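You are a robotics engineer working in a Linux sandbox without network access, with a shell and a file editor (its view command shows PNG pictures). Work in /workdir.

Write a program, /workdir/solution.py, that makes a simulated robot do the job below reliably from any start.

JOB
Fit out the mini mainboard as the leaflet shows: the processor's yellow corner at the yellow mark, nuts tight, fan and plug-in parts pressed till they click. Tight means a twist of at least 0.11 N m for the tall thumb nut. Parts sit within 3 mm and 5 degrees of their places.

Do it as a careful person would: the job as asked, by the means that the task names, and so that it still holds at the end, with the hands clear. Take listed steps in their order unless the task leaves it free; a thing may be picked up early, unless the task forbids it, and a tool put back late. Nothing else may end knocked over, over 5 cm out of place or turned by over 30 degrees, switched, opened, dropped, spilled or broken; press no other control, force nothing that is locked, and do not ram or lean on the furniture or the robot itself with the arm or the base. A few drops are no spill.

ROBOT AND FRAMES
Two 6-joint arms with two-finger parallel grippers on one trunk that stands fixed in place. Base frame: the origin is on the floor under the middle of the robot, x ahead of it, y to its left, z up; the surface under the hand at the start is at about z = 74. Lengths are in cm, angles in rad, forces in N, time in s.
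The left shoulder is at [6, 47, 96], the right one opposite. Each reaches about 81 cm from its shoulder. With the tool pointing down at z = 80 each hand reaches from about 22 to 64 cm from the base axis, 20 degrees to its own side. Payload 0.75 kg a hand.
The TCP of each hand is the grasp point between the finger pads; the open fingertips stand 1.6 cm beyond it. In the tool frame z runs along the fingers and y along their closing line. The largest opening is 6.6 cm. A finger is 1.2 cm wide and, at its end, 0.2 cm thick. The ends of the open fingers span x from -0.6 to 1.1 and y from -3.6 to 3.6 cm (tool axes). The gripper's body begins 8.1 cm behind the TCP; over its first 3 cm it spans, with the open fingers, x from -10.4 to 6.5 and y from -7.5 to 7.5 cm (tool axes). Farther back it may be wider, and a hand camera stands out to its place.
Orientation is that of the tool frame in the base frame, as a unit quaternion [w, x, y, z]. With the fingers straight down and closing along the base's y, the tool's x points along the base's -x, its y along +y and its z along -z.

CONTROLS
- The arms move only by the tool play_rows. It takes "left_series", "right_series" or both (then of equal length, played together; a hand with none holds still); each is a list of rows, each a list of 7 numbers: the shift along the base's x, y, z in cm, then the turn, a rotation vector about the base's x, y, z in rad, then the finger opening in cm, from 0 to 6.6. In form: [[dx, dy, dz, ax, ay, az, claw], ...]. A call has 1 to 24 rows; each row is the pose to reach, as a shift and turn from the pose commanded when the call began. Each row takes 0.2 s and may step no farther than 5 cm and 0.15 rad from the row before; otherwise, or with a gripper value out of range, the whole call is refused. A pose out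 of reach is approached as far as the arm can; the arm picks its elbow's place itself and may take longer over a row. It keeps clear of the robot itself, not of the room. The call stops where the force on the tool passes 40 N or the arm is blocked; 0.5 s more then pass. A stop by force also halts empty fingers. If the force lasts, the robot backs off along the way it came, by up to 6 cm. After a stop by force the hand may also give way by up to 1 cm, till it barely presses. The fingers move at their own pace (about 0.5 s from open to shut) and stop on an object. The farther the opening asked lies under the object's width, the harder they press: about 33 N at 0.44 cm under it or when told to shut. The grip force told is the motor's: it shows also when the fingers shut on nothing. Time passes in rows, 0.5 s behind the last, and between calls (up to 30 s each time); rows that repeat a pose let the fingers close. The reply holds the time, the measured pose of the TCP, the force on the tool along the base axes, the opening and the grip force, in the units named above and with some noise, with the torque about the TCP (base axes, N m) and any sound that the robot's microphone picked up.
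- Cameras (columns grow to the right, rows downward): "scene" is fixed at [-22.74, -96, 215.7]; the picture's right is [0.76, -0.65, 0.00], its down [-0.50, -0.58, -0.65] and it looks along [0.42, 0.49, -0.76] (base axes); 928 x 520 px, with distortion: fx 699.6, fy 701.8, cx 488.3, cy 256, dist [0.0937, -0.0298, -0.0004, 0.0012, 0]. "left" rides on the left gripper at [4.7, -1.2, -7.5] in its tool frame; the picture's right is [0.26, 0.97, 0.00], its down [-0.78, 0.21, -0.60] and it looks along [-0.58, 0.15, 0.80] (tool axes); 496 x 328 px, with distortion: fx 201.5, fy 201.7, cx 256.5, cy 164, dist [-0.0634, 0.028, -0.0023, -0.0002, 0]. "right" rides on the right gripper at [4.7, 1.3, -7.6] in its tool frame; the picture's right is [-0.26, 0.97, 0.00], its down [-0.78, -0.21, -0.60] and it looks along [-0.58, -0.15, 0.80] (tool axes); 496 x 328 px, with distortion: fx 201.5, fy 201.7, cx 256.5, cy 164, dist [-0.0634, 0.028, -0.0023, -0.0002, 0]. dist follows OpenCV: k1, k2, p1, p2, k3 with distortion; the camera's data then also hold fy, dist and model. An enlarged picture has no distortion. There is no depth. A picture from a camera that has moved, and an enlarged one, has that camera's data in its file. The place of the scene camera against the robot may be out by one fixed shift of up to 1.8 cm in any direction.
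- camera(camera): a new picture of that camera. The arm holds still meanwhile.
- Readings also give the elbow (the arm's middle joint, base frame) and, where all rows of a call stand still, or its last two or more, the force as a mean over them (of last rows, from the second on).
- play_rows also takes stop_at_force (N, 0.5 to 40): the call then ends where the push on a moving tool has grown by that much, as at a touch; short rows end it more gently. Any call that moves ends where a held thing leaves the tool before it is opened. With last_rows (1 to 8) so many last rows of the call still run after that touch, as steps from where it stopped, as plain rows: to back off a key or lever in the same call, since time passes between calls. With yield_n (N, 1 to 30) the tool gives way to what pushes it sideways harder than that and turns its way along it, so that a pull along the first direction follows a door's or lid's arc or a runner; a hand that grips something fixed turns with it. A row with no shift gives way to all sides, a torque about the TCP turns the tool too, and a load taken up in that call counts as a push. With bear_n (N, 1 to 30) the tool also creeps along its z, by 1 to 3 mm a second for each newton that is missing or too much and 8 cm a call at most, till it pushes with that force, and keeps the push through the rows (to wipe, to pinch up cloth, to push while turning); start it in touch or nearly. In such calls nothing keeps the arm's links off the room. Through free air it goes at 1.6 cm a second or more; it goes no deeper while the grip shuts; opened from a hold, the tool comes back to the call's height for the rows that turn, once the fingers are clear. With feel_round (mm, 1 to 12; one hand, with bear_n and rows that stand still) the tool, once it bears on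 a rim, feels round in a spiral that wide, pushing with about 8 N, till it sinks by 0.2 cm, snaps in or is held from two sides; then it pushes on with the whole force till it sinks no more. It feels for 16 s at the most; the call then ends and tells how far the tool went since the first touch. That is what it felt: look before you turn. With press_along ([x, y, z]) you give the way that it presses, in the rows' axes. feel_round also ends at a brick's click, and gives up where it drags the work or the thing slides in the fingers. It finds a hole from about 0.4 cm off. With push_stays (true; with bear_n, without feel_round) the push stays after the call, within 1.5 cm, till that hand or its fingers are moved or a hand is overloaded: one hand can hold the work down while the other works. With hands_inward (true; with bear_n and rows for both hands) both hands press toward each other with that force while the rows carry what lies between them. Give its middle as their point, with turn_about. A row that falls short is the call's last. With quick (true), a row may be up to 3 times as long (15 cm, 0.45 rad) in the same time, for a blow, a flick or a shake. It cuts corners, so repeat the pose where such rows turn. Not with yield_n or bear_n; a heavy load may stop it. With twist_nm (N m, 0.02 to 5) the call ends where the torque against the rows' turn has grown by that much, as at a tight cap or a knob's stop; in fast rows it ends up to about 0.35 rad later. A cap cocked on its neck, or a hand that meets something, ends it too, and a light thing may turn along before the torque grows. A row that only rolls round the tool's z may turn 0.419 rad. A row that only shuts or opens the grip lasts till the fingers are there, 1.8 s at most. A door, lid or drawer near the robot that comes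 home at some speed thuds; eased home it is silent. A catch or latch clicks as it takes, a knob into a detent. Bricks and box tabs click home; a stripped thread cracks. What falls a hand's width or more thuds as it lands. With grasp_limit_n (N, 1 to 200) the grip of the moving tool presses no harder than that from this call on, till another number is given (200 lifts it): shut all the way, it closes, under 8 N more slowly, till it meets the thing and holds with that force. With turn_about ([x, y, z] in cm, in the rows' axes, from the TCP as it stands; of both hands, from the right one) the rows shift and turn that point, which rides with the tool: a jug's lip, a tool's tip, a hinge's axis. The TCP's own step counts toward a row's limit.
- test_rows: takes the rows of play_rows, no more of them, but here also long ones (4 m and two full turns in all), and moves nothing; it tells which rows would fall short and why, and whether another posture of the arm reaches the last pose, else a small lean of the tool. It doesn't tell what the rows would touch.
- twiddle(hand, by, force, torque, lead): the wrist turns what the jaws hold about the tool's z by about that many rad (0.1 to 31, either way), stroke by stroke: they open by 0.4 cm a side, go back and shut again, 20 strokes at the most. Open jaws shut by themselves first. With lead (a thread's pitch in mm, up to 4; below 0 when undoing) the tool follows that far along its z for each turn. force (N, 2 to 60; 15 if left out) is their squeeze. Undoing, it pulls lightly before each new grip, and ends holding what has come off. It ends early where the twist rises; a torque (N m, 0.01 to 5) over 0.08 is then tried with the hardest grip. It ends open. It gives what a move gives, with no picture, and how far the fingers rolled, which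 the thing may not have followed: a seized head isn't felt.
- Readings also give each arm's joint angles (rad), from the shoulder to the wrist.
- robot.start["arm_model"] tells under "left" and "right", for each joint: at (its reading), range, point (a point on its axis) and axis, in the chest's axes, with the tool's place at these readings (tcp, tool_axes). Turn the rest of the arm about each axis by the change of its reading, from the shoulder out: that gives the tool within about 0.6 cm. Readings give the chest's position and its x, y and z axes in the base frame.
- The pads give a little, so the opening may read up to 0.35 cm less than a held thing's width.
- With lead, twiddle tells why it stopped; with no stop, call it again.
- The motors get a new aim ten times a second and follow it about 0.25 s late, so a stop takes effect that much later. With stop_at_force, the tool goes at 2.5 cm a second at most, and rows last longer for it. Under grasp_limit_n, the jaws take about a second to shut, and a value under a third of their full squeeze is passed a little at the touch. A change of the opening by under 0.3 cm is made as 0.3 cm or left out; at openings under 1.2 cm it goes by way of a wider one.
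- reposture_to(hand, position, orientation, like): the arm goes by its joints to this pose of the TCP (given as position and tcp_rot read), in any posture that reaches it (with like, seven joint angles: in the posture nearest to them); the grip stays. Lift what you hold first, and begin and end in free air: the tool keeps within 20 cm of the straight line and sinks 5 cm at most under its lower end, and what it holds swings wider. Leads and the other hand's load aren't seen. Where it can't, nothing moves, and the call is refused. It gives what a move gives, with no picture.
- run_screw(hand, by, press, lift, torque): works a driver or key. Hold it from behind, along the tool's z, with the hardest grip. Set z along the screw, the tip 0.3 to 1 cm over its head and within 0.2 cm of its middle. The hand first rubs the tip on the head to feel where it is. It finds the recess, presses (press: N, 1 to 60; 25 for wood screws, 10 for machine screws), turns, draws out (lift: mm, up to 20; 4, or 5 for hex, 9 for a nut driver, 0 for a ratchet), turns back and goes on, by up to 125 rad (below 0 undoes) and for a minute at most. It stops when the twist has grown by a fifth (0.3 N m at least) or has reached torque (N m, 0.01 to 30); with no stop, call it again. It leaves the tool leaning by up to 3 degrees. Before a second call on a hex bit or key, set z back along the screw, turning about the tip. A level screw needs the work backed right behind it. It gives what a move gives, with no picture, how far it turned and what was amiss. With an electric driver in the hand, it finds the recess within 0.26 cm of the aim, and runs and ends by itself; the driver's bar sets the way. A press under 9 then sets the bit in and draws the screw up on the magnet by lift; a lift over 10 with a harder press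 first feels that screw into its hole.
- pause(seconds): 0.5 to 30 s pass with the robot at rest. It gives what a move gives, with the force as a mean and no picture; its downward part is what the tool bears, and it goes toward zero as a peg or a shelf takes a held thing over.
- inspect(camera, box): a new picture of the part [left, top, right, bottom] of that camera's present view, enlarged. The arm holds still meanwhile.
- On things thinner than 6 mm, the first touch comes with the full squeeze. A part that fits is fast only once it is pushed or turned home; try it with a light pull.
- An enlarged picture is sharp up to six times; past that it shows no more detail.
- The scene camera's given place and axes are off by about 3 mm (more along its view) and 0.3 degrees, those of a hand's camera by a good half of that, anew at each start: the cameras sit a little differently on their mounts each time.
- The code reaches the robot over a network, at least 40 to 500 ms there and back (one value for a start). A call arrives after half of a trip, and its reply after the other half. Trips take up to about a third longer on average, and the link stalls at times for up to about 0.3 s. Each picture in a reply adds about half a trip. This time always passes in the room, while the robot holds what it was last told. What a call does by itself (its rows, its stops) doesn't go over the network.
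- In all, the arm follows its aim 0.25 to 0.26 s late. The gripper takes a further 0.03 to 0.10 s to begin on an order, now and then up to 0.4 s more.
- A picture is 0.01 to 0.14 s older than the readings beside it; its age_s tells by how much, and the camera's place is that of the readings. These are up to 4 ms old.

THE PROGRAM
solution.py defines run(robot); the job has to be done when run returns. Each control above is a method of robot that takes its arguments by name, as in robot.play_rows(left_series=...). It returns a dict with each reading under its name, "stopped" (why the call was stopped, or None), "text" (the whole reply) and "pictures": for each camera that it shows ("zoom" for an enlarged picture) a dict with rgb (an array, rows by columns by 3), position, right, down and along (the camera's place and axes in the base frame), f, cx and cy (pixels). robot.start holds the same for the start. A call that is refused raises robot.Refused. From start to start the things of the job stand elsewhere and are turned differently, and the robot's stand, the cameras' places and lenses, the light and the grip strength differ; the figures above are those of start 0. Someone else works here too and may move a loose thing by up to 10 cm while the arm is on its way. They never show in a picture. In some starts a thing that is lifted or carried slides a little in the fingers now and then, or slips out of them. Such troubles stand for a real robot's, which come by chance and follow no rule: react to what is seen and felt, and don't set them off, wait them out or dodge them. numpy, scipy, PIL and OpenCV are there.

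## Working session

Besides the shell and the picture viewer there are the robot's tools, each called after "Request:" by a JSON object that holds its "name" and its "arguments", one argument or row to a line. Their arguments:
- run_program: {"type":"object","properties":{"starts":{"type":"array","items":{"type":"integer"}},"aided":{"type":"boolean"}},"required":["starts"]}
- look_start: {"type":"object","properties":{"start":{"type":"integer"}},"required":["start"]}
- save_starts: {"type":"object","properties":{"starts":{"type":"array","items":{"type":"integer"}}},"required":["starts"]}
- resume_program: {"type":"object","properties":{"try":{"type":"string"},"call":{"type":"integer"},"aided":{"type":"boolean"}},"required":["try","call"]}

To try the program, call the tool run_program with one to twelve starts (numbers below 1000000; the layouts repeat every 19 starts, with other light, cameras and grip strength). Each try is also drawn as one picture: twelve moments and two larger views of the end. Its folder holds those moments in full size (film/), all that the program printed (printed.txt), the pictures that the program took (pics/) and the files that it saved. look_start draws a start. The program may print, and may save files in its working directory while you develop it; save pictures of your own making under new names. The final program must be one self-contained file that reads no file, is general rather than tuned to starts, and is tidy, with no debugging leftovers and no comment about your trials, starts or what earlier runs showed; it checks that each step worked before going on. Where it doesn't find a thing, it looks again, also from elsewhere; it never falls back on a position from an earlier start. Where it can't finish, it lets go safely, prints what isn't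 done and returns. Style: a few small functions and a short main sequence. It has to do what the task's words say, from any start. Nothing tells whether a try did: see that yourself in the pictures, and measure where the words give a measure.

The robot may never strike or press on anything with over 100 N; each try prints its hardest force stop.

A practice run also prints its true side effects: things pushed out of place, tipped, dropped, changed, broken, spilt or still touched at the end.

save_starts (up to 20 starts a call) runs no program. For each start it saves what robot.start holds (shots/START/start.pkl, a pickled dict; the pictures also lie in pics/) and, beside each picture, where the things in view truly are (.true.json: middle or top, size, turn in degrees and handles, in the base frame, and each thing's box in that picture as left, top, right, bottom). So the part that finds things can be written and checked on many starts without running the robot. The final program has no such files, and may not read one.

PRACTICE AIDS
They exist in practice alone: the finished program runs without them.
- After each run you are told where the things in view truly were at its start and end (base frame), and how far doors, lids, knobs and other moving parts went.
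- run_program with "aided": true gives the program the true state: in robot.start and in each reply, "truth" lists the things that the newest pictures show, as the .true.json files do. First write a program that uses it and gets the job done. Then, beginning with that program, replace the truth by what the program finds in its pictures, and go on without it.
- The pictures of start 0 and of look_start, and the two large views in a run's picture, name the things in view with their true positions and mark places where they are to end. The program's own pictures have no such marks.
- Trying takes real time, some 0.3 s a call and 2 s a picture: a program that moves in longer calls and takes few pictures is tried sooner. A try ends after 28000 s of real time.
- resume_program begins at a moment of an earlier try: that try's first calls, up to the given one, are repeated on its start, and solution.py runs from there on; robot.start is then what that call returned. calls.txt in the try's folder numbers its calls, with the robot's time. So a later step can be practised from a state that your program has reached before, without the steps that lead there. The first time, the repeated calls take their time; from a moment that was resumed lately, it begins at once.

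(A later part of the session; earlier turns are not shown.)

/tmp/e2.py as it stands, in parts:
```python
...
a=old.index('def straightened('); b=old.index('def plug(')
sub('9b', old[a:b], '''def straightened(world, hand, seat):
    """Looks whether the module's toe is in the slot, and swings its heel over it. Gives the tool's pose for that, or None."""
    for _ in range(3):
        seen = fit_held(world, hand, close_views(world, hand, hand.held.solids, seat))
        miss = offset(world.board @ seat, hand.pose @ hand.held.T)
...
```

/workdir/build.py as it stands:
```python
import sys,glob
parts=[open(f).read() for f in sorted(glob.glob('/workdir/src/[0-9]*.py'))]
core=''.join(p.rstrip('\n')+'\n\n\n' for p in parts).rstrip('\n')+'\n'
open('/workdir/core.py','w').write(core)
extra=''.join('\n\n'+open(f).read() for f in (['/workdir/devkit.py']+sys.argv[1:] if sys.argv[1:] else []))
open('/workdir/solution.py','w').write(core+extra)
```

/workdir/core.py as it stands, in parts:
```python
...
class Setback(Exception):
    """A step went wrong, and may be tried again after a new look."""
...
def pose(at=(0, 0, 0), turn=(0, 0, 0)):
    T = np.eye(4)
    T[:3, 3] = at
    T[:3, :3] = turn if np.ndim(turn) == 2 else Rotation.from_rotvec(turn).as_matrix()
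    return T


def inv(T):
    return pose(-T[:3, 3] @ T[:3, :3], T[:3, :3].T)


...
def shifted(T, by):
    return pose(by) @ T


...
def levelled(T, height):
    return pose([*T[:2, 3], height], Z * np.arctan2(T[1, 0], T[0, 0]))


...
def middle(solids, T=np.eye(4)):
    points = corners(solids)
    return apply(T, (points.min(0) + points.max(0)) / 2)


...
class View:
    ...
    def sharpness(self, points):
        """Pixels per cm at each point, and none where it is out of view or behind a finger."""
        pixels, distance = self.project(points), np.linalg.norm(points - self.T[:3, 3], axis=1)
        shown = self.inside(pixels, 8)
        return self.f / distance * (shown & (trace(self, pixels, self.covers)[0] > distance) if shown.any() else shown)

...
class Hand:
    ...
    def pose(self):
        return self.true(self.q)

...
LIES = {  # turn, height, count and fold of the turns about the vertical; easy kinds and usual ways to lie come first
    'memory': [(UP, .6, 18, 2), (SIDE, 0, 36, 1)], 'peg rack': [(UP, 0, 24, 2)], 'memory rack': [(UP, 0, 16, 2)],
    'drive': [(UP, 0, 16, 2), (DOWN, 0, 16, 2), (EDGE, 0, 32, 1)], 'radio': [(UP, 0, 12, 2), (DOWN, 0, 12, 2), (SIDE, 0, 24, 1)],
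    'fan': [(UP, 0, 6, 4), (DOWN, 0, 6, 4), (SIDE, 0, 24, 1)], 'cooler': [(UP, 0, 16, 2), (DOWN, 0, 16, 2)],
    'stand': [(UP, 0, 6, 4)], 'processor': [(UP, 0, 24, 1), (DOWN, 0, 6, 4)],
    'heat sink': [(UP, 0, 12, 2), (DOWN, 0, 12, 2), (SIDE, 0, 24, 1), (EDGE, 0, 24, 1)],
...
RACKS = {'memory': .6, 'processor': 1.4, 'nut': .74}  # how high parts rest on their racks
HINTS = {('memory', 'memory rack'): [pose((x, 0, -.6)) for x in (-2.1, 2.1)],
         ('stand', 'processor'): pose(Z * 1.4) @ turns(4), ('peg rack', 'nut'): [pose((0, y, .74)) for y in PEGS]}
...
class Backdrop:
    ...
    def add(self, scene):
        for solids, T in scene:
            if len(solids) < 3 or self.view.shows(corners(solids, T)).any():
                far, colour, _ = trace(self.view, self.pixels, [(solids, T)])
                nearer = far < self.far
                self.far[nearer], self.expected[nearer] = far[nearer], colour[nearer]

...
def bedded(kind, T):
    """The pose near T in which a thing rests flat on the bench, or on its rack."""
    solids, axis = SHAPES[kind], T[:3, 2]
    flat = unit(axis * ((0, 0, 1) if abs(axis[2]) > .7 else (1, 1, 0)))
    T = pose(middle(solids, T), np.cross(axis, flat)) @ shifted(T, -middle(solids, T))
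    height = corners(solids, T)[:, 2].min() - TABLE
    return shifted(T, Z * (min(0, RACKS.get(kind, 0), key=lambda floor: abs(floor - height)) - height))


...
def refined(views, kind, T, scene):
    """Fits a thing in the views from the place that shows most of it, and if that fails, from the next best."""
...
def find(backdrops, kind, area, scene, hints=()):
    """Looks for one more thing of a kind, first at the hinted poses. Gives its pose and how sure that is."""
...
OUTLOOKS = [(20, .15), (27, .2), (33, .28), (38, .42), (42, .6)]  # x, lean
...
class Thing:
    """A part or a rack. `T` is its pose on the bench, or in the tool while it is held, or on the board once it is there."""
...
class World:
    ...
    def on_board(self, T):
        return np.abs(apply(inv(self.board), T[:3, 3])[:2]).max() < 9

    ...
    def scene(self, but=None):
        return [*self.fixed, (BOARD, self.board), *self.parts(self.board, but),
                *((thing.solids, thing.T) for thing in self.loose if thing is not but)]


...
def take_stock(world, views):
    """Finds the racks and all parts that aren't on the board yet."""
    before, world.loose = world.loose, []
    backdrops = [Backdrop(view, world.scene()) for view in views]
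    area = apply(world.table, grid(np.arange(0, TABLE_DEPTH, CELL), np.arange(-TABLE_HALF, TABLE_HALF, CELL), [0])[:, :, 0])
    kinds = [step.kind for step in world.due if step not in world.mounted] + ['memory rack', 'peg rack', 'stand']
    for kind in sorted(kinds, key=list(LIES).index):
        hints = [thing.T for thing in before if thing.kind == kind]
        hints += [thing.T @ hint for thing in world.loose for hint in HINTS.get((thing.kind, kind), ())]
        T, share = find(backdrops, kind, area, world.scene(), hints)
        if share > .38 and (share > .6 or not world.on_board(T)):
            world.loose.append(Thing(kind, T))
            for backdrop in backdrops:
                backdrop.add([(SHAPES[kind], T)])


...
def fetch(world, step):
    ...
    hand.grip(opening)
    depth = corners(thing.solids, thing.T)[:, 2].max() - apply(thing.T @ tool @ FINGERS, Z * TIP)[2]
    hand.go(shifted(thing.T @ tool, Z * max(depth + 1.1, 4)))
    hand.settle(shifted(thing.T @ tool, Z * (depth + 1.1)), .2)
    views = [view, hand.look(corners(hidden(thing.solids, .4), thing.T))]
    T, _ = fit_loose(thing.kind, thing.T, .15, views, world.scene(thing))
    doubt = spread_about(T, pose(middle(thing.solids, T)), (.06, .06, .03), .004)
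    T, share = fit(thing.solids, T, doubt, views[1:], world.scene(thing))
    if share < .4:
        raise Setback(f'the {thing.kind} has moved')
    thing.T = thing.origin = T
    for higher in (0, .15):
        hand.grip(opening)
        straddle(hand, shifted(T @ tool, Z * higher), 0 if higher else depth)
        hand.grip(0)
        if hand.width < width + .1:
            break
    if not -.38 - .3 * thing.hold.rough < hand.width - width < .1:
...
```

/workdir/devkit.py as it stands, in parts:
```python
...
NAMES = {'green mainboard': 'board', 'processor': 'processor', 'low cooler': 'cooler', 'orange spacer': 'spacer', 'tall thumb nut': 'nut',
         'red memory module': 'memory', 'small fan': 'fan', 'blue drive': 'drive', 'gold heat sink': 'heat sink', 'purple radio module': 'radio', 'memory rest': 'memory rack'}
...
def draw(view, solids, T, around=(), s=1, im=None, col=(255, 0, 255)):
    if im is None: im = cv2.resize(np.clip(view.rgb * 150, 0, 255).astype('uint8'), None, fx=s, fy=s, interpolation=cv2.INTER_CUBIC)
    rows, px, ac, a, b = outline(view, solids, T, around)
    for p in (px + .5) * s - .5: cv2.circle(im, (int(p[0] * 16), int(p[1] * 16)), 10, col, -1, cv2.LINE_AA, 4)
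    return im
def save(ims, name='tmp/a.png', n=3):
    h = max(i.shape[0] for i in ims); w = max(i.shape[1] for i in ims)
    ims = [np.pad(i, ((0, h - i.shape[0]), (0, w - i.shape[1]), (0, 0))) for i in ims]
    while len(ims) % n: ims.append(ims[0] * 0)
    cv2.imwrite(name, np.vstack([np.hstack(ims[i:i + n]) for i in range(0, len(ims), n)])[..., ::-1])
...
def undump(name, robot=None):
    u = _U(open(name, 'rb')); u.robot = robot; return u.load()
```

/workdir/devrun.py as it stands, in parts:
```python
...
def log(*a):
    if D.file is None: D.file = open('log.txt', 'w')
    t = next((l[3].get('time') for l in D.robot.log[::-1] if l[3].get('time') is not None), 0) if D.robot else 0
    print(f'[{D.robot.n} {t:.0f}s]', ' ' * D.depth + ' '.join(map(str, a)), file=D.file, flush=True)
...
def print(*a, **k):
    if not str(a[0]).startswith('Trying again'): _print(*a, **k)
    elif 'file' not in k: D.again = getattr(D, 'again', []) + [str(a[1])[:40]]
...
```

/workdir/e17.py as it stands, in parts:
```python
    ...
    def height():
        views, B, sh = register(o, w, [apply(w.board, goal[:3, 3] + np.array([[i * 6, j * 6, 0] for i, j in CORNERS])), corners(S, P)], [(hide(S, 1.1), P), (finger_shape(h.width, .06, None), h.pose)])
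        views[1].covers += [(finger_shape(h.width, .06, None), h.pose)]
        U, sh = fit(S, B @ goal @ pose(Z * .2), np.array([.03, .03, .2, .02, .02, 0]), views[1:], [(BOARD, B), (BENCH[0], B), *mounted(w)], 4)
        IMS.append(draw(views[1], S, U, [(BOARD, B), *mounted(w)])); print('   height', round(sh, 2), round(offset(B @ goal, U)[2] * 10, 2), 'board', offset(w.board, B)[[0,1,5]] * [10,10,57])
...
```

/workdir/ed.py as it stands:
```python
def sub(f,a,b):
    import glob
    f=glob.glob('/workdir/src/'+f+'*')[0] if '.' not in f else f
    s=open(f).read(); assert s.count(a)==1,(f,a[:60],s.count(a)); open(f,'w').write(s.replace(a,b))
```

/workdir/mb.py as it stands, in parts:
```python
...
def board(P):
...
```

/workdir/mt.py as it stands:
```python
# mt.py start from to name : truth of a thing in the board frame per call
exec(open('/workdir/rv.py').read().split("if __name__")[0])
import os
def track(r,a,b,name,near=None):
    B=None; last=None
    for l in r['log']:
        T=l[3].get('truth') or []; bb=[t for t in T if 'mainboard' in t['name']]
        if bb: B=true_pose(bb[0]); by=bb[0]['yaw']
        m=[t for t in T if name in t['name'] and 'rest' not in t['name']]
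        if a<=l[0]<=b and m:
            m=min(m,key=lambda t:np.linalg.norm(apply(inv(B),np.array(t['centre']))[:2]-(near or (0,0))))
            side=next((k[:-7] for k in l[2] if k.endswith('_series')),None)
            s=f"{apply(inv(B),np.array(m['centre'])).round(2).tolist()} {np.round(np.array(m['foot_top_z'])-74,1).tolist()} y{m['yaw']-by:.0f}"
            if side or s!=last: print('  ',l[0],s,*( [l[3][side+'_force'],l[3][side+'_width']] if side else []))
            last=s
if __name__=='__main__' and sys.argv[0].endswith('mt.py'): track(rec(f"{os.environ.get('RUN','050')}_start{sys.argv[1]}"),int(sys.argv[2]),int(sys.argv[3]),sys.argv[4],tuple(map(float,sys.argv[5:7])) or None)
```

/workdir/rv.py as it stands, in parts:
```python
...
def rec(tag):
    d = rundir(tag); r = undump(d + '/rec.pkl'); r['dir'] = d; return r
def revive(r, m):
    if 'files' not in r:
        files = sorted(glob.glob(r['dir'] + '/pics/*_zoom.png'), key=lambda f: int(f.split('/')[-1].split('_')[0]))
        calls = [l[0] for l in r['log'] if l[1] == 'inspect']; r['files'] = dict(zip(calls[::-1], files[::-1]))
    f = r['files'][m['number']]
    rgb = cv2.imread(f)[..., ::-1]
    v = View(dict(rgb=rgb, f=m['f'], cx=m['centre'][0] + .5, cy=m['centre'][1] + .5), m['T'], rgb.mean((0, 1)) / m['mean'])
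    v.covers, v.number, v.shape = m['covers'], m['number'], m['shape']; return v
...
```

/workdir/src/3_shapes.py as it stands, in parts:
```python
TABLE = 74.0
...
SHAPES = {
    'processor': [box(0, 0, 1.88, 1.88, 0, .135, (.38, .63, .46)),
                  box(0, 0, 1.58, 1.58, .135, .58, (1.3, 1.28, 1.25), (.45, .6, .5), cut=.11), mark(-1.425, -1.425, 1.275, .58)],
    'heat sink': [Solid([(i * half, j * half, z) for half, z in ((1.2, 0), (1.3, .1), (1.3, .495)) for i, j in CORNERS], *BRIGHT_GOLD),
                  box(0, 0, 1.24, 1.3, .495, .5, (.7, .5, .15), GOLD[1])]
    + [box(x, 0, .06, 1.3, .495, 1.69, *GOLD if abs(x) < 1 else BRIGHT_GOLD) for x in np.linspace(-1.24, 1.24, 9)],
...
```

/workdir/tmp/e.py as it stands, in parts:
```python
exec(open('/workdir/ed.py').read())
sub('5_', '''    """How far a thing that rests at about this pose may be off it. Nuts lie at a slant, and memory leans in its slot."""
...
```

```bash
cd /workdir; python3 - <<'E'
exec(open('/workdir/ed.py').read())
sub('5_', '''"""The pose near T in which a thing rests flat on the bench, or on its rack."""''', '''"""The pose near T in which a thing rests flat on the bench, or on its rack. One that lies higher up keeps its height."""''')
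sub('5_', '''    return shifted(T, Z * (min(0, RACKS.get(kind, 0), key=lambda floor: abs(floor - height)) - height))
''', '''    floor = min(0, RACKS.get(kind, 0), key=lambda floor: abs(floor - height))
    return shifted(T, Z * (floor - height) * (height < floor + .5))
''')
sub('9_', "    if share < .4:\n        raise Setback(f'the {thing.kind} has moved')", "    if share < .3:\n        raise Setback(f'the {thing.kind} has moved')")
sub('7_', '''    """Finds the racks and all parts that aren't on the board yet."""''', '''    """Finds the racks and all parts that aren't mounted yet; first those that still lie where they were, then the rest."""''')
sub('7_', '''    for kind in sorted(kinds, key=list(LIES).index):
        hints = [thing.T for thing in before if thing.kind == kind]
        hints += [thing.T @ hint for thing in world.loose for hint in HINTS.get((thing.kind, kind), ())]
        T, share = find(backdrops, kind, area, world.scene(), hints)
        if share > .38 and (share > .6 or not world.on_board(T)):
            world.loose.append(Thing(kind, T))
            for backdrop in backdrops:
                backdrop.add([(SHAPES[kind], T)])
''', '''
    def note(kind, T):
        world.loose.append(Thing(kind, T))
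        for backdrop in backdrops:
            backdrop.add([(SHAPES[kind], T)])

    for thing in before:
        T, share = refined(views, thing.kind, thing.T, world.scene())
        if share > .7 and thing.kind in kinds:
            kinds.remove(thing.kind)
            note(thing.kind, T)
    for kind in sorted(kinds, key=list(LIES).index):
        hints = [thing.T for thing in before if thing.kind == kind]
        hints += [thing.T @ hint for thing in world.loose for hint in HINTS.get((thing.kind, kind), ())]
        T, share = find(backdrops, kind, area, world.scene(), hints)
        if share > .38 and (share > .6 or not world.on_board(T)):
            note(kind, T)
''')
E
python3 build.py devrun.py; cat devrun.py; ls runs/062_start24; cat t70.py | head -30
```

```text
import traceback as _tb
RESUME = None
STOP_AFTER = None
ONLY = None
MINUTES = 85
ATTEMPTS = 4
RANDOM = False
class D: robot = None; fits = []; plays = []; depth = 0; file = None; world = None; notes = []
def log(*a):
    if D.file is None: D.file = open('log.txt', 'w')
    t = next((l[3].get('time') for l in D.robot.log[::-1] if l[3].get('time') is not None), 0) if D.robot else 0
    print(f'[{D.robot.n} {t:.0f}s]', ' ' * D.depth + ' '.join(map(str, a)), file=D.file, flush=True)
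def brief(o):
    if isinstance(o, Thing): return o.kind
    if isinstance(o, Hand): return o.side
    if isinstance(o, (World, Part, View, Route)): return ''
    if isinstance(o, np.ndarray):
        if o.shape == (4, 4): return f'<{o[0,3]:.2f} {o[1,3]:.2f} {o[2,3]:.2f} y{np.degrees(np.arctan2(o[1,0],o[0,0])):.0f} t{np.degrees(np.arccos(min(abs(o[2,2]),1))):.0f}>'
        return str(o.round(3).tolist()) if o.size < 8 else f'arr{o.shape}'
    if isinstance(o, (tuple, list)): return '(' + ' '.join(filter(None, map(brief, o))) + ')' if len(o) < 7 else ''
    if isinstance(o, (float, np.floating)): return f'{o:.3f}'
    if isinstance(o, Solid): return ''
    return str(o)
def _wrap(name, owner=None, entry=False):
    f = getattr(owner, name) if owner else globals()[name]
    def g(*a, **k):
        args = ' '.join(filter(None, map(brief, a)))
        if entry: log(name, args); D.depth += 1
        try: r = f(*a, **k)
        except Exception as e:
            if not getattr(e, 'told', 0): log('!!', name, type(e).__name__, e); e.told = 1
            raise
        finally: D.depth -= entry
        if not entry: log(name, args, '->', brief(r))
        elif r is not None: log(' =', name, brief(r))
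        return r
    setattr(owner, name, g) if owner else globals().__setitem__(name, g)
for _n in 'calibrate survey hover fetch lay_down insert plug click_in tighten withdraw relocate review inspect finish sunk_in stands straightened straddle screw line_up hand_over'.split(): _wrap(_n, entry=True)
for _n in 'fit_mount locate_board peck tuck press fingertips misplacement yellowness best_press let_go travel'.split(): _wrap(_n)
for _n in 'settle',: _wrap(_n, Hand)
for _n in 'put', 'meeting': _wrap(_n, Route)
_fit, _snap, _play, _push, _grip, _stroke, _persist, _run, _stock = fit, Hand.snap, Hand.play, Hand.push, Hand.grip, stroke, persist, run, take_stock
def _meta(v): return dict(number=v.number, T=v.T.copy(), covers=list(v.covers), f=v.f, centre=v.centre, mean=v.rgb.mean((0, 1)), shape=getattr(v, 'shape', None))
def fit(solids, start, spread, views, scene=(), rounds=4):
    T, share = _fit(solids, start, spread, views, scene, rounds)
    f = _sys._getframe(1); names = []
    while f: names.append(f.f_code.co_name); f = f.f_back
    names = [n for n in names if n not in ('g', '<listcomp>', '<genexpr>')]
    if 'take_stock' not in names and 'board_in' not in names and 'find' not in names:
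        kind = next((k for k, s in SHAPES.items() if s is solids), '?')
        D.fits.append(dict(n=D.robot.n, who=names[:4], kind=kind, solids=solids, start=start, spread=spread, views=[_meta(v) for v in views], scene=list(scene), rounds=rounds, T=T, share=share))
        d = offset(start, T); move = middle(solids, T) - middle(solids, start) if solids else d[:3]
        log(f'fit#{len(D.fits)-1}', names[0], kind, [v.number for v in views], f'share {share:.2f} moved', move.round(2).tolist(), np.degrees(d[3:]).round(1).tolist())
    return T, share
def _snap2(s, *a):
    v = _snap(s, *a); v.number = D.robot.n; return v
def _play2(s, path, quick=False):
    q0, trim = s.q, s.trim; _play(s, path, quick)
    D.plays.append(dict(n=D.robot.n, side=s.side, q0=q0, path=np.array(path[-6:]), trim=trim, aim=inverse(s.side, s.aim), q=s.q, held=s.held and s.held.kind, who=_sys._getframe(1).f_code.co_name))
def _force(s): return np.round(s.reply.get(s.side + '_mean force', s.reply[s.side + '_force']), 1).tolist()
def _push2(s, force, *a):
    T = s.pose; _push(s, force, *a); log('push', brief(force), 'moved', (s.pose - T)[:3, 3].round(2).tolist(), *([(s.pose @ s.held.T - D.world.board)[:3, 3].round(2).tolist(), 'slant', round(np.degrees((s.pose @ s.held.T)[2, 1]), 1)] if s.held else []), 'read', _force(s), 'HEARD' * s.heard)
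_rub = Hand.rub
def _rub2(s, force):
    T = s.pose; _rub(s, force); log('rub', brief(force), 'moved', (s.pose - T)[:3, 3].round(2).tolist())
Hand.rub = _rub2
def _grip2(s, opening, *a):
    new = opening != s.opening; _grip(s, opening, *a)
    if new and not D.quiet: log('grip', s.side, round(opening, 2), '->', s.width, s.reply[s.side + '_grasp_force'])
D.quiet = False
def stroke(hand, poses, squeeze):
    n = len(D.robot.log); D.quiet = True
    try: return _stroke(hand, poses, squeeze)
    finally:
        D.quiet = False; s = hand.side
        log('stroke', len(poses), squeeze, [(l[3][s + '_width'], l[3][s + '_torque'][2], l[3][s + '_position'][2]) for l in D.robot.log[n:]], 'end miss', (hand.pose - poses[0])[:3, 3].round(2).tolist())
def take_stock(world, views):
    _stock(world, views); log('stock', ' '.join(f'{t.kind}{brief(t.T)}' for t in world.loose))
def persist(world, task, *a):
    D.world = world; dump(world, f'ck{D.robot.n}.pkl'); log('======', task.__name__, *map(brief, a), 'cpu', round(_time.process_time()), _time.strftime('%H:%M:%S'))
    if STOP_AFTER and a and a[0].kind == STOP_AFTER: return False
    if ONLY and a and a[0].kind not in ONLY: return True
    def limited(world, *a):
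        if world.setbacks >= ATTEMPTS and a: raise GiveUp()
        return task(world, *a)
    try: return _persist(world, limited, *a)
    except GiveUp:
        log('GAVE UP', a[0].kind); D.notes.append(a[0].kind); _persist(world, finish)
        for h in world.hands:
            if h.held: h.held = None; h.grip(5); park(world, h)
        return a[0].kind not in ('processor', 'spacer', 'cooler') or skip_stack(world)
class GiveUp(Exception): pass
def skip_stack(world):
    world.due[1:] = [s for s in world.due[1:] if s.kind not in ('cooler', 'nut', 'fan')]; return True
_print = print
def print(*a, **k):
    if not str(a[0]).startswith('Trying again'): _print(*a, **k)
    elif 'file' not in k: D.again = getattr(D, 'again', []) + [str(a[1])[:40]]
D.t0 = _time.time()
Hand.snap, Hand.play, Hand.push, Hand.grip = _snap2, _play2, _push2, _grip2
def _call_hook(name, r):
    if _time.time() - D.t0 > MINUTES * 60: raise TimeoutError('dev budget')
    e = extra(r) if name != 'inspect' else ''
    if 'heard' in e or r.get('stopped'): log('**', _re.sub(r'(left|right) joints allow[^|]*\|? ?', '', e))
def run(robot):
    global World, prepare
    D.robot = robot = Proxy(robot); robot.hook = _call_hook
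    try:
        if RESUME:
            import glob
            robot.n = int(_re.search(r'ck(\d+)', RESUME)[1]); world = undump(RESUME, robot)
            while world.due and persist(world, fit_part, world.due[0]): world.due.pop(0)
            persist(world, finish); print('due', [s.kind for s in world.due])
        else: _run(robot)
    except Exception:
        log(_tb.format_exc()[-1500:]); print(_tb.format_exc()[-200:])
    finally:
        log('END cpu', round(_time.process_time())); print('setbacks', getattr(D, 'again', []), 'gave up', D.notes, 'calls', robot.n, 'min', round((_time.time() - D.t0) / 60)); dump(dict(fits=D.fits, plays=D.plays, log=robot.log, world=D.world), 'rec.pkl')
calls.txt
ck0.pkl
ck145.pkl
ck339.pkl
film
film.png
log.txt
pics
printed.txt
rec.pkl
solution.py
import sys; sys.argv=['x']
exec(open('/workdir/mt.py').read().split("if __name__=='__main__' and")[0])
r=rec('055_start86'); f=r['fits'][348]; g=r['fits'][350]
views=[revive(r,m) for m in f['views']]; cam=views[0].T; N=middle(g['solids'],g['T'])
print('rel',apply(inv(f['T']),N).round(2),'true [1.4,4.4,7.0]')
for sh in (.12,.25,.5,1):
    T,s=fit(BOARD,f['T'],spread_about(f['T'],cam,sh,sh/25),views,f['scene'],6); print(sh,round(s,2),apply(inv(T),N).round(2),np.degrees(offset(f['T'],T)[3:]).round(1))
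v=[revive(r,m) for m in g['views']][:1]
for sh in (.2,.5):
    T,s=fit(g['solids'],g['T'],np.array([sh,sh,sh,.05,.05,.01]),v,g['scene'],6); print(round(s,2),apply(inv(f['T']),middle(g['solids'],T)).round(2), np.linalg.norm(N-cam[:3,3]), apply(inv(f['T']),cam[:3,3]))
```

```bash
cd /workdir; cat > t79.py <<'E'
# offline re-survey after the drop: RUN start:kind ...
exec(open('/workdir/rv.py').read().split("if __name__")[0])
from multiprocessing import Pool
import time
def one(a):
    s,kind=a.split(':'); r=rec(f'{sys.argv[1]}_start{s}')
    drop=int([l for l in open(r['dir']+'/log.txt') if 'DROP' in l][0][1:].split()[0])
    ck=min(n for n in [int(f.split('ck')[-1][:-4]) for f in glob.glob(r['dir']+'/ck*.pkl')] if n>drop)
    world=undump(f"{r['dir']}/ck{ck}.pkl"); views=[]
    for f in [f for f in r['fits'] if f['who'][1]=='overlook' and f['n']>ck][:2*len(OUTLOOKS)]:
        new=[revive(r,m) for m in f['views']]
        for view in new if f['share']>.6 else ():
            right=levelled(world.board,TABLE)@inv(f['T'])
            view.T,view.covers=right@view.T,[(x,right@T) for x,T in view.covers]
        views+=new
    t=[(x['centre'],x['tilt']) for l in r['log'] if l[0]>drop+10 for x in l[3].get('truth',[]) if NAMES.get(x['name'])==kind][:4 if kind in('nut','spacer') else 2 if kind=='memory' else 1]
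    global find
    _find=find; notes=[]
    def find(b,k,*a):
        T,sh=_find(b,k,*a); notes.append((k,round(float(sh),2))); return T,sh
    t0=time.time(); take_stock(world,views); find=_find
    out=f"{a} {time.time()-t0:.0f}s truth {t} found {[(middle(x.solids,x.T).round(1).tolist(),round(float(x.T[2,2]),1)) for x in world.loose if x.kind==kind]} {notes}"
    if t:
        c=np.array(t[0][0]); v=max(views,key=lambda v:v.sharpness(c[None])[0]); x=[x for x in world.loose if x.kind==kind]
        im=draw(v,SHAPES[kind],x[0].T if x else pose(),world.scene(x[0] if x else None),1.3)
    return out,im
R=Pool(8).map(one,sys.argv[2:])
for o,_ in R: print(o)
save([im for _,im in R],'tmp/a.png',3)
E
python3 t79.py 062 24:drive 33:nut '29:heat sink' 31:radio 32:spacer 27:processor
```

```text
multiprocessing.pool.RemoteTraceback: 
"""
Traceback (most recent call last):
  File "/workdir/t79.py", line 26, in one
    return out,im
               ^^
UnboundLocalError: cannot access local variable 'im' where it is not associated with a value
"""

The above exception was the direct cause of the following exception:

Traceback (most recent call last):
  File "/workdir/t79.py", line 27, in <module>
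    R=Pool(8).map(one,sys.argv[2:])
UnboundLocalError: cannot access local variable 'im' where it is not associated with a value
```

View /workdir/tmp/a.png

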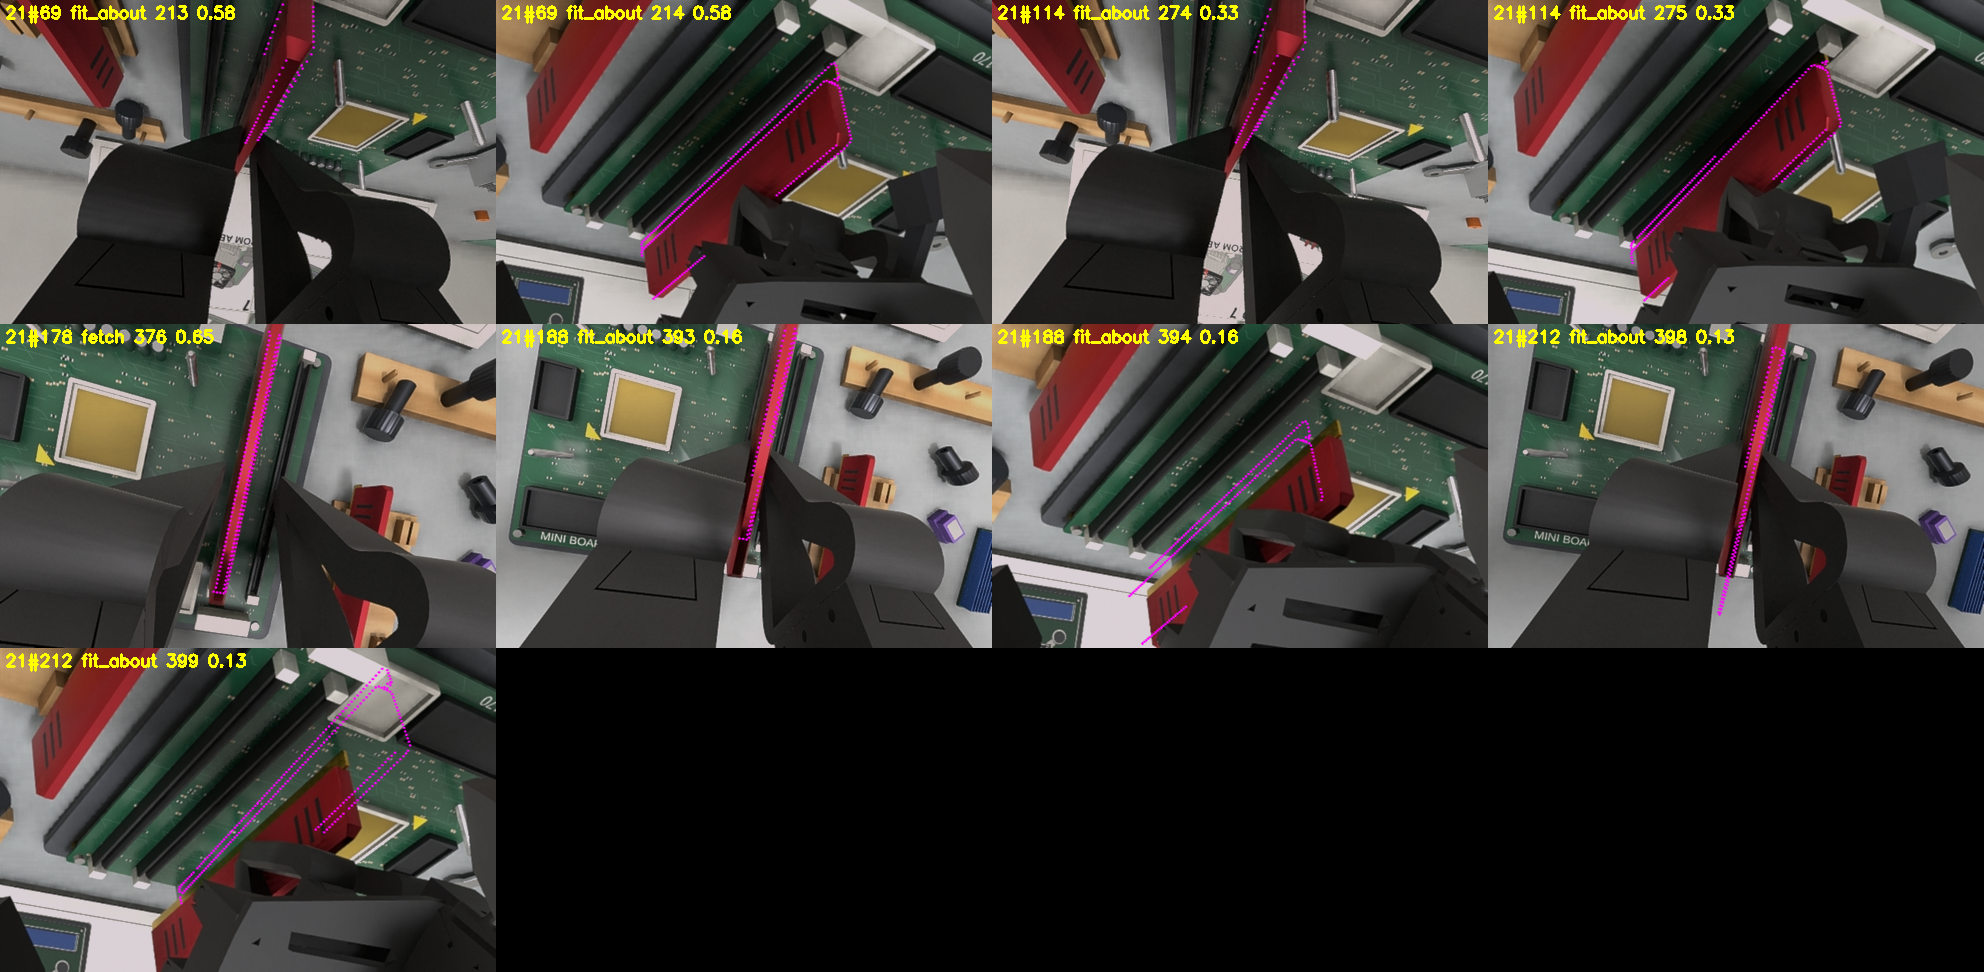

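```bash
cd /workdir; python3 - <<'E'
s=open('t79.py').read()
s=s.replace("for l in r['log'] if l[0]>drop+10 for x in l[3].get('truth',[]) if NAMES.get(x['name'])==kind][:4 if kind in('nut','spacer') else 2 if kind=='memory' else 1]","for l in r['log'] if drop<l[0]<drop+55 for x in l[3].get('truth',[]) if NAMES.get(x['name'])==kind]\n    t=sorted({(tuple(c),a) for c,a in t},key=lambda x:np.linalg.norm(x[0][:2]-world.board[:2,3]))[:1]; im=np.zeros((421,644,3),np.uint8)")
s=s.replace("x=[x for x in world.loose if x.kind==kind]\n","x=sorted([x for x in world.loose if x.kind==kind],key=lambda x:np.linalg.norm(x.T[:3,3]-c))\n")
open('t79.py','w').write(s)
E
python3 t79.py 062 24:drive 33:nut '29:heat sink' 31:radio 32:spacer 27:processor
```

```text
24:drive 72s truth [((44.6, -1.9, 76.3), 174)] found [] [('drive', 0.37)]
33:nut 63s truth [((40.9, -3.1, 77.0), 0)] found [([45.0, -30.4, 75.0], -0.0), ([45.6, -22.6, 75.0], -0.0), ([43.8, -9.7, 74.8], 0.2)] [('fan', 0.92), ('heat sink', 0.85), ('nut', 0.29)]
29:heat sink 38s truth [((25.8, 17.6, 75.3), 90)] found [([25.8, 18.3, 74.8], -1.0)] [('heat sink', 0.64)]
31:radio 32s truth [] found [([46.0, -6.2, 76.1], 1.0)] [('memory', 0.77), ('memory rack', 0.77), ('radio', 0.91)]
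32:spacer 21s truth [((45.9, -0.1, 76.0), 0)] found [([32.5, 39.6, 74.6], 1.0), ([56.1, 36.7, 74.6], 1.0), ([27.9, 23.1, 74.6], 1.0), ([46.1, 0.9, 76.3], 1.0)] [('spacer', 0.86)]
27:processor 30s truth [((46.3, 22.0, 74.3), 180)] found [([45.8, 22.1, 74.3], -1.0)] [('processor', 0.85)]
```

View /workdir/tmp/a.png

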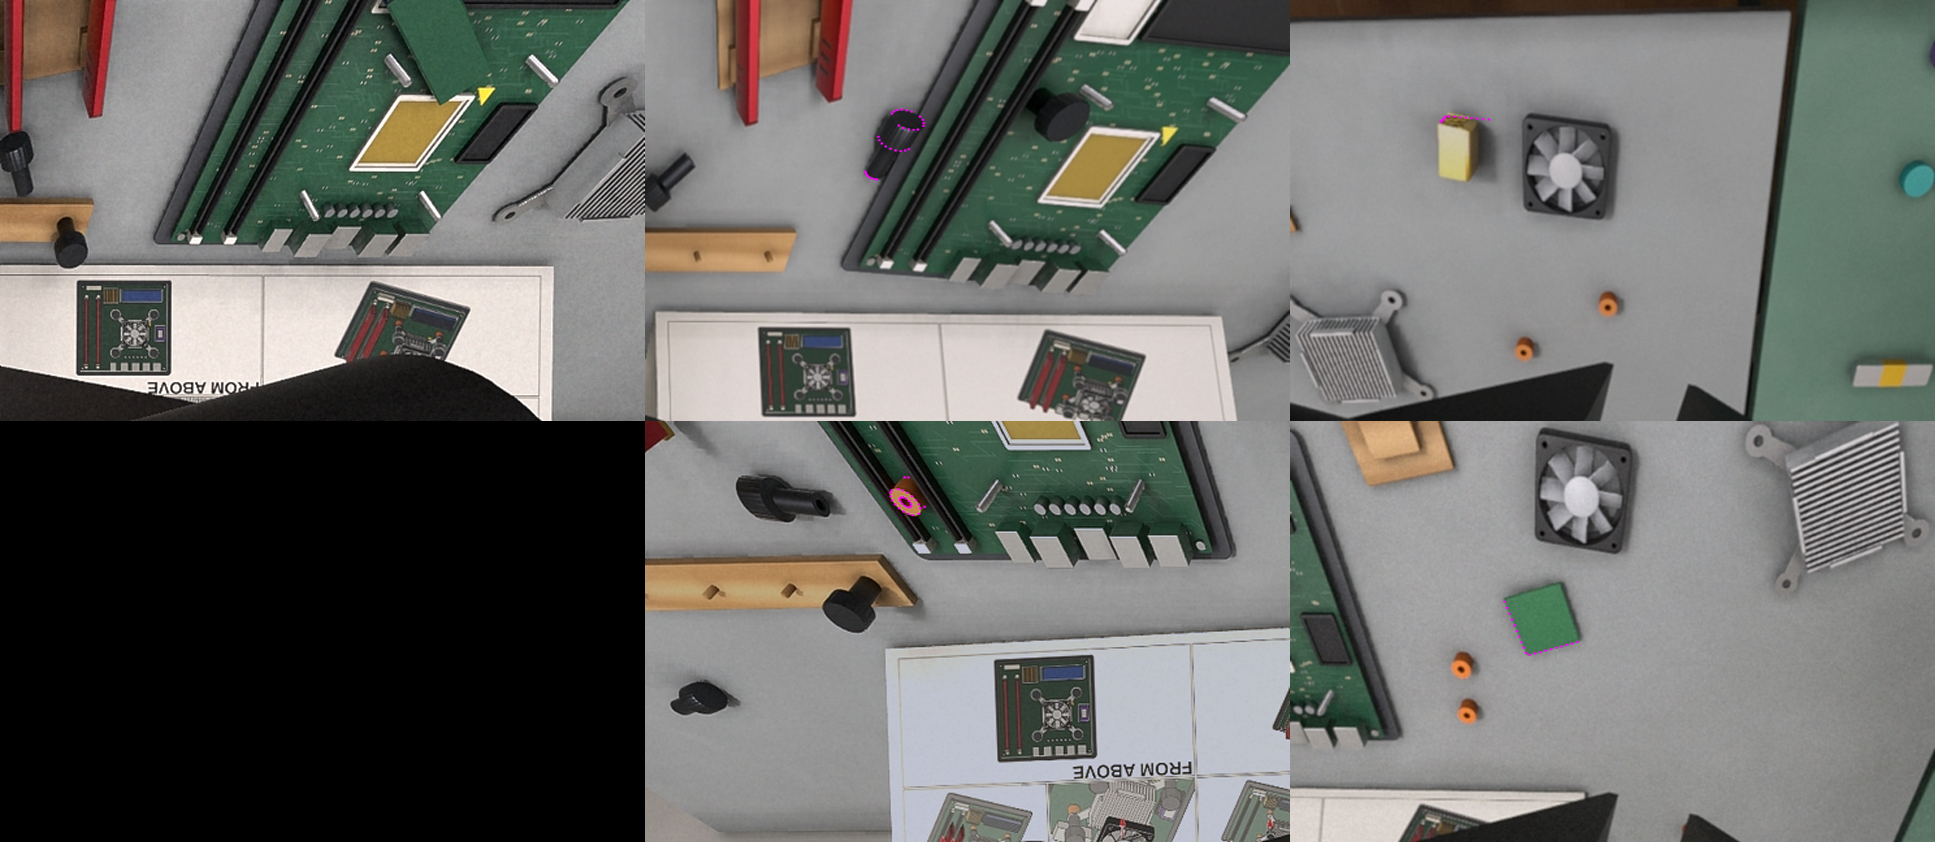

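```bash
cd /workdir; cat > t80.py <<'E'
src=open('/workdir/t79.py').read().split("R=Pool")[0]
exec(src)
_ref=refined; _g=guesses
def refined(views,kind,T,scene):
    R=_ref(views,kind,T,scene)
    if kind==KIND and sys._getframe(1).f_code.co_name=='consider': print('   ',middle(SHAPES[kind],T).round(1),T[2,:3].round(1),'->',middle(SHAPES[kind],R[0]).round(1),round(R[1],2))
    return R
last=[None]
def guesses(b,solids,rests,seed):
    if solids is SHAPES[KIND] and str(seed)!=last[0]: print('seed',seed.round(1)); last[0]=str(seed)
    return _g(b,solids,rests,seed)
KIND=sys.argv[2].split(':')[1]
print(one(sys.argv[2])[0])
E
python3 t80.py 062 33:nut | head -60
```

```text
seed [70.  20.7 75. ]
    [69.1 20.5 75. ] [-1.  0.  0.] -> [69.3 20.8 75.1] 0.21
    [69.1 20.5 75. ] [-1.  0.  0.] -> [68.5 20.8 74.6] 0.25
    [69.7 21.6 75. ] [-1.  0.  0.] -> [69.7 22.2 74.9] 0.23
    [68.5 21.  75.6] [0. 0. 1.] -> [68.5 20.5 75.8] 0.2
    [68.8 20.7 75.6] [-0.  0. -1.] -> [69.  20.7 75.8] 0.27
seed [65.2 20.7 75. ]
    [66.6 20.7 75. ] [-1.  0.  0.] -> [66.7 21.1 75. ] 0.2
    [64.6 20.7 75. ] [-1.  0.  0.] -> [64.2 20.9 74.8] 0.2
    [64.6 21.3 75. ] [-1.  0.  0.] -> [64.2 20.9 74.9] 0.07
    [65.7 21.3 75.6] [0. 0. 1.] -> [65.9 21.4 75.7] 0.1
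    [65.2 21.  75.6] [-0.  0. -1.] -> [65.4 21.5 75.7] 0.25
seed [60.4 20.7 75. ]
    [61.2 20.5 75. ] [-1.  0.  0.] -> [60.6 20.6 74.7] 0.22
    [61.5 20.7 75. ] [-1.  0.  0.] -> [61.3 20.6 74.9] 0.1
    [61.2 21.  75. ] [-1.  0.  0.] -> [61.1 21.1 74.9] 0.12
    [61.2 21.  75.6] [0. 0. 1.] -> [61.1 20.6 75.6] 0.17
    [59.5 20.5 75.6] [-0.  0. -1.] -> [59.2 20.7 75.6] 0.35
seed [67.6 21.5 75. ]
    [68.7 20.7 75. ] [-1.  0.  0.] -> [69.1 21.  75.2] 0.2
    [68.7 20.7 75. ] [-1.  0.  0.] -> [68.3 20.8 74.8] 0.24
    [68.7 21.3 75. ] [-1.  0.  0.] -> [68.9 21.4 75.1] 0.19
    [67.8 21.  75.6] [0. 0. 1.] -> [67.7 20.6 75.6] 0.19
    [67.8 20.7 75.6] [-0.  0. -1.] -> [67.8 20.6 75.6] 0.17
seed [62.8 21.5 75. ]
    [61.9 20.7 75. ] [-1.  0.  0.] -> [61.2 20.3 74.8] 0.13
    [61.3 21.  75. ] [-1.  0.  0.] -> [61.  20.8 74.9] 0.11
    [61.6 20.7 75. ] [-1.  0.  0.] -> [61.4 20.7 74.9] 0.17
    [62.8 21.  75.6] [0. 0. 1.] -> [62.7 20.4 75.7] 0.22
    [63.9 21.  75.6] [-0.  0. -1.] -> [64.1 21.5 75.7] 0.22
seed [70.8 23.1 75. ]
    [70.5 21.7 75. ] [-1.  0.  0.] -> [70.5 22.  75. ] 0.2
    [69.9 21.7 75. ] [-1.  0.  0.] -> [70.  21.4 75.1] 0.29
    [69.6 21.7 75. ] [-1.  0.  0.] -> [69.8 21.5 75.2] 0.22
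    [69.3 21.7 75.6] [0. 0. 1.] -> [69.2 21.8 75.6] 0.12
    [69.3 21.7 75.6] [-0.  0. -1.] -> [69.3 21.6 75.7] 0.15
    [70.  21.4 75.4] [-0.9  0.1 -0.3] -> [70.2 21.2 75.5] 0.24
    [70.  21.4 75.4] [-1.  -0.2 -0.2] -> [70.1 21.4 75.4] 0.28
    [70.  21.4 75.4] [-1.  -0.1  0.2] -> [70.3 21.  75.6] 0.36
    [70.  21.4 75.4] [-1.   0.2 -0. ] -> [70.6 21.1 75.7] 0.35
    [68.5 20.8 74.9] [-1.   0.2  0. ] -> [68.2 21.1 74.8] 0.29
    [68.5 20.8 74.9] [-1.   0.  -0.2] -> [68.4 21.3 74.7] 0.34
    [68.5 20.8 74.9] [-1.  -0.2 -0. ] -> [68.2 21.1 74.7] 0.25
    [68.5 20.8 74.9] [-1.  -0.   0.2] -> [68.3 21.  74.8] 0.19
    [68.3 20.8 75. ] [-1.   0.2  0. ] -> [68.1 21.1 74.9] 0.25
    [68.3 20.8 75. ] [-1.   0.  -0.3] -> [68.2 21.3 74.9] 0.34
    [68.3 20.8 75. ] [-1.  -0.2 -0. ] -> [68.1 21.1 74.9] 0.25
    [68.3 20.8 75. ] [-1.  -0.   0.2] -> [68.2 20.8 74.9] 0.2
33:nut 19s truth [((40.9, -3.1, 77.0), 0)] found [([45.0, -30.4, 75.0], -0.0), ([45.6, -22.6, 75.0], -0.0), ([43.8, -9.7, 74.8], 0.2)] [('fan', 0.92), ('heat sink', 0.85), ('nut', 0.29)]
```

```bash
cd /workdir; cat src/4_hand.py; grep -n "thing_lost" src/*.py
```

```text
SHOULDERS = {'left': np.array([6, 47, 96.]), 'right': np.array([6, -47, 96.])}
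UPPER_ARM, FOREARM, WRIST = np.array([5.955, 0, 30]), 30, 19.98
STIFFNESS = np.array([200, 200, 235, 45, 105, 25])  # N m / rad
JOINT_RANGE = (-3, -1.8, .3, -3, -1.8, -3), (3, 1.215, 3.1, 3, 2.19, 3)
OPEN, FULL_SQUEEZE, LIGHT_SQUEEZE = 6.6, 200, 13


def forward(side, q):
    """Tool poses for one or many sets of six joint angles."""
    R = spin(Z, q[..., 0]) @ spin(Y, q[..., 1])
    elbow = SHOULDERS[side] + R @ UPPER_ARM
    R = R @ spin(Y, q[..., 2] - np.pi / 2)
    T = np.zeros(q.shape[:-1] + (4, 4)) + np.eye(4)
    T[..., :3, :3] = R @ spin(X, q[..., 3]) @ spin(Y, q[..., 4]) @ spin(X, q[..., 5]) @ spin(Y, np.pi / 2)
    T[..., :3, 3] = elbow + FOREARM * R[..., 0] + WRIST * T[..., :3, 2]
    return T


def inverse(side, T):
    """Joint angles for one or many tool poses."""
    x, y, z = (T[..., :3, 3] - WRIST * T[..., :3, 2] - SHOULDERS[side]).T
    out, upper, crook = np.hypot(x, y), np.linalg.norm(UPPER_ARM), np.arctan2(UPPER_ARM[0], UPPER_ARM[2])
    bend = np.arccos(np.clip((out ** 2 + z ** 2 - upper ** 2 - FOREARM ** 2) / (2 * upper * FOREARM), -1, 1))
    swing = np.arctan2(y, x)
    lift = np.arctan2(out, z) - np.arctan2(FOREARM * np.sin(bend), upper + FOREARM * np.cos(bend)) - crook
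    M = spin(Y, np.pi / 2 - lift - bend - crook) @ spin(Z, -swing) @ T[..., :3, :3] @ spin(Y, -np.pi / 2)
    return np.stack([swing, lift, bend + crook, np.arctan2(M[..., 1, 0], -M[..., 2, 0]),
                     np.arccos(np.clip(M[..., 0, 0], -1, 1)), np.arctan2(M[..., 0, 1], M[..., 0, 2])], -1)


def lag(q, way):
    """How far the soft joints rest behind their command, after moving in the given directions."""
    load, lean = np.sin(q[1] + .196), np.cos(q[1] + q[2] + q[4] - np.pi / 2)
    return (way * np.array([5, 6.3 + 10.4 * load, 8, 3, 1.7, 5]) - (0, 7.1 + 19.6 * load, 10, 0, 6 * lean, 0)) / 1000


def upright(at, yaw=0., lean=0.):
    """A tool pose that points down and leans towards the direction `yaw`."""
    return pose(at, spin(Z, yaw) @ spin(Y, np.pi - lean))


def camera_pose(picture):
    axes = np.array([picture['right'], picture['down'], picture['along']]).T
    return pose(picture['position'], Rotation.from_matrix(axes).as_matrix())


class Hand:
    """One arm with its gripper and camera. Poses are true ones; `offsets` leads from the motors' readings to them."""

    def __init__(self, robot, side):
        self.robot, self.side, self.sign = robot, side, np.sign(SHOULDERS[side][1])
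        self.offsets, self.trim, self.white = np.zeros(6), np.zeros(6), np.full(3, 150.)
        self.opening, self.held, self.heard = OPEN, None, False
        self.note(robot.start)
        self.lens = robot.start['pictures'][side]
        self.given_mount = self.mount = inv(self.read) @ camera_pose(self.lens)
        self.aim, self.wanted = self.read, self.q
        self.home = upright([27, 38 * self.sign, 102], 0, .2)

    def note(self, reply):
        w, x, y, z = reply[self.side + '_tcp_rot']
        self.read = pose(reply[self.side + '_position'], Rotation.from_quat([x, y, z, w]).as_matrix())
        self.q, self.width, self.reply = inverse(self.side, self.read), reply[self.side + '_width'], reply
        self.heard |= any('heard' in line and ('snap' in line or 'click' in line) for line in reply['text'].split('\n'))

    def true(self, q):
        return forward(self.side, q + self.offsets)

    def joints(self, T):
        return inverse(self.side, T) - self.offsets

    def command(self, q):
        """The pose to ask for these joint angles, kept within their range: the robot would replace any other by one of its own."""
        return forward(self.side, np.clip(q, *JOINT_RANGE))

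    def bearing(self, point):
        return np.arctan2(*(point - SHOULDERS[self.side])[1::-1])

    @property
    def pose(self):
        return self.true(self.q)

    def send(self, aims, quick=False, **options):
        """Commands the poses one after the other, with rows between them where they lie too far apart."""
        steps = []
        for old, new in zip([self.aim, *aims], aims):
            d = offset(old, new)
            n = int(max(np.linalg.norm(d[:3]) / 4.7, np.linalg.norm(d[3:]) / (.4 if quick else .145))) + 1
            steps += [nudged(old, d * k / n) for k in range(1, n + 1)]
        for first in range(0, len(steps), 24):
            rows = [[*(T[:3, 3] - self.aim[:3, 3]), *Rotation.from_matrix(T[:3, :3] @ self.aim[:3, :3].T).as_rotvec(),
                     self.opening] for T in steps[first:first + 24]]
            self.note(self.robot.play_rows(**{self.side + '_series': np.round(rows, 5).tolist()}, quick=quick, **options))
            self.aim = steps[first:first + 24][-1]
            if self.reply['stopped']:
                self.aim, self.wanted = self.read, self.q
                raise Setback(f"the {self.side} arm was stopped: {self.reply['stopped']}")

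    def play(self, path, quick=False):
        """Follows joint angles, one set a row, and makes up for the joints' lag."""
        behind, self.wanted = [self.q, self.q, *path], path[-1]
        self.send([self.command(q + self.trim + lag(q, np.clip((q - old) / .003, -1, 1))) for q, old in zip(path, behind)], quick)

    def go(self, T, step=2.):
        """Moves the tool along a straight line."""
        start = self.true(self.wanted)
        d = offset(start, T)
        n = int(max(np.linalg.norm(d[:3]) / step, np.linalg.norm(d[3:]) / .09)) + 1
        self.play([self.joints(nudged(start, d * k / n)) for k in range(1, n + 1)])

    def settle(self, T, tolerance):
        """Comes down on a pose, again if need be, till the sticking joints rest there. Gives the remaining miss."""
        for again in range(6):
            if again:
                self.trim = np.clip(self.trim + .4 * (self.wanted - self.q), -.025, .025)
                self.go(shifted(T, .8 * Z))
            self.go(T, .5)
            miss = self.pose[:3, 3] - T[:3, 3]
            if np.abs(miss).max() < tolerance + .025 * again:
                break
        return miss

    def bend(self, force):
        """How far the joints give way to a force on the tool."""
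        return (self.true(self.q + np.eye(6) * 1e-5) - self.pose)[:, :3, 3] * 1e3 @ force / STIFFNESS

    def rub(self, force):
        """Adds a force to the present command, and then the opposite one, so that what is pressed down slides to and fro."""
        q, bend = inverse(self.side, self.aim), self.bend(force)
        self.send([self.command(q + bend * k / 3) for k in (1, 2, 3, 3, 1, 0, -1, -2, -3, -3, -1, 0, 1, 2, 0)])

    def push(self, force, T=None):
        """Commands the joints just so far past their rest, or past a pose near by, that the tool presses with this force."""
        q = self.q if T is None else self.joints(T)
        aim = self.command(q + lag(q, np.clip((q - self.q) / .01, -1, 1)) + self.bend(force))
        self.send([nudged(self.aim, offset(self.aim, aim) / 2), aim, aim])
        self.wanted = self.q

    def swing(self, T):
        """Lets the robot move the arm by its joints; afterwards the commanded pose is known exactly."""
        q = self.joints(T)
        aim = self.command(q + lag(q, np.sign(q - self.q)))
        x, y, z, w = Rotation.from_matrix(aim[:3, :3]).as_quat()
        like = np.insert(q * ((-1, 1, 1, -1, 1, -1) if self.side == 'left' else 1), 2, 0)
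        self.note(self.robot.reposture_to(hand=self.side, position=aim[:3, 3].tolist(), orientation=[w, x, y, z],
                                          like=like.tolist()))
        self.aim, self.wanted = aim, q

    def grip(self, opening, squeeze=FULL_SQUEEZE):
        if min(opening, OPEN) != self.opening:
            self.opening = float(min(opening, OPEN))
            self.send([self.aim] * 3, grasp_limit_n=squeeze)

    def look(self, points):
        """A view from the hand's camera, enlarged to frame the given points."""
        size = np.array(self.lens['rgb'].shape[1::-1])
        p = apply(inv(self.pose @ self.mount), points)
        p = np.clip(p[:, :2] / np.maximum(p[:, 2:], .1), -1.3, 1.3)
        square = (p ** 2).sum(1, keepdims=True)
        p = p * (1 + self.lens['dist'][0] * square + self.lens['dist'][1] * square ** 2)
        p = p * self.lens['f'] + (self.lens['cx'], self.lens['cy'])
        span = np.clip((np.ptp(p, axis=0) / size).max() * 1.1, 1 / 6, 1)
        return self.snap(np.clip((p.min(0) + p.max(0)) / 2 / size - span / 2, 0, 1 - span), span)

    def snap(self, corner=(0, 0), span=1.):
        """A view of a part of the camera's field, given in fractions of it."""
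        size = np.array(self.lens['rgb'].shape[1::-1])
        frame = [int(v) for v in (*size * corner, *size * np.add(corner, span))]
        picture = self.robot.inspect(camera=self.side, box=frame)['pictures']['zoom']
        self.q = inverse(self.side, camera_pose(picture) @ inv(self.given_mount))
        view = View(picture, self.pose @ self.mount, self.white)
        view.covers = [(finger_shape(self.width, .08, None), self.pose)]
        return view
src/7_world.py:19:        self.board_lost, self.thing_lost, self.setbacks = False, True, 0
src/7_world.py:98:    world.thing_lost = False
src/9_moves.py:108:        world.thing_lost = True
src/9_moves.py:118:        world.thing_lost = True
src/9c_main.py:16:        if world.thing_lost and not hand:
src/9c_main.py:42:            hand.held, world.thing_lost = None, True
```

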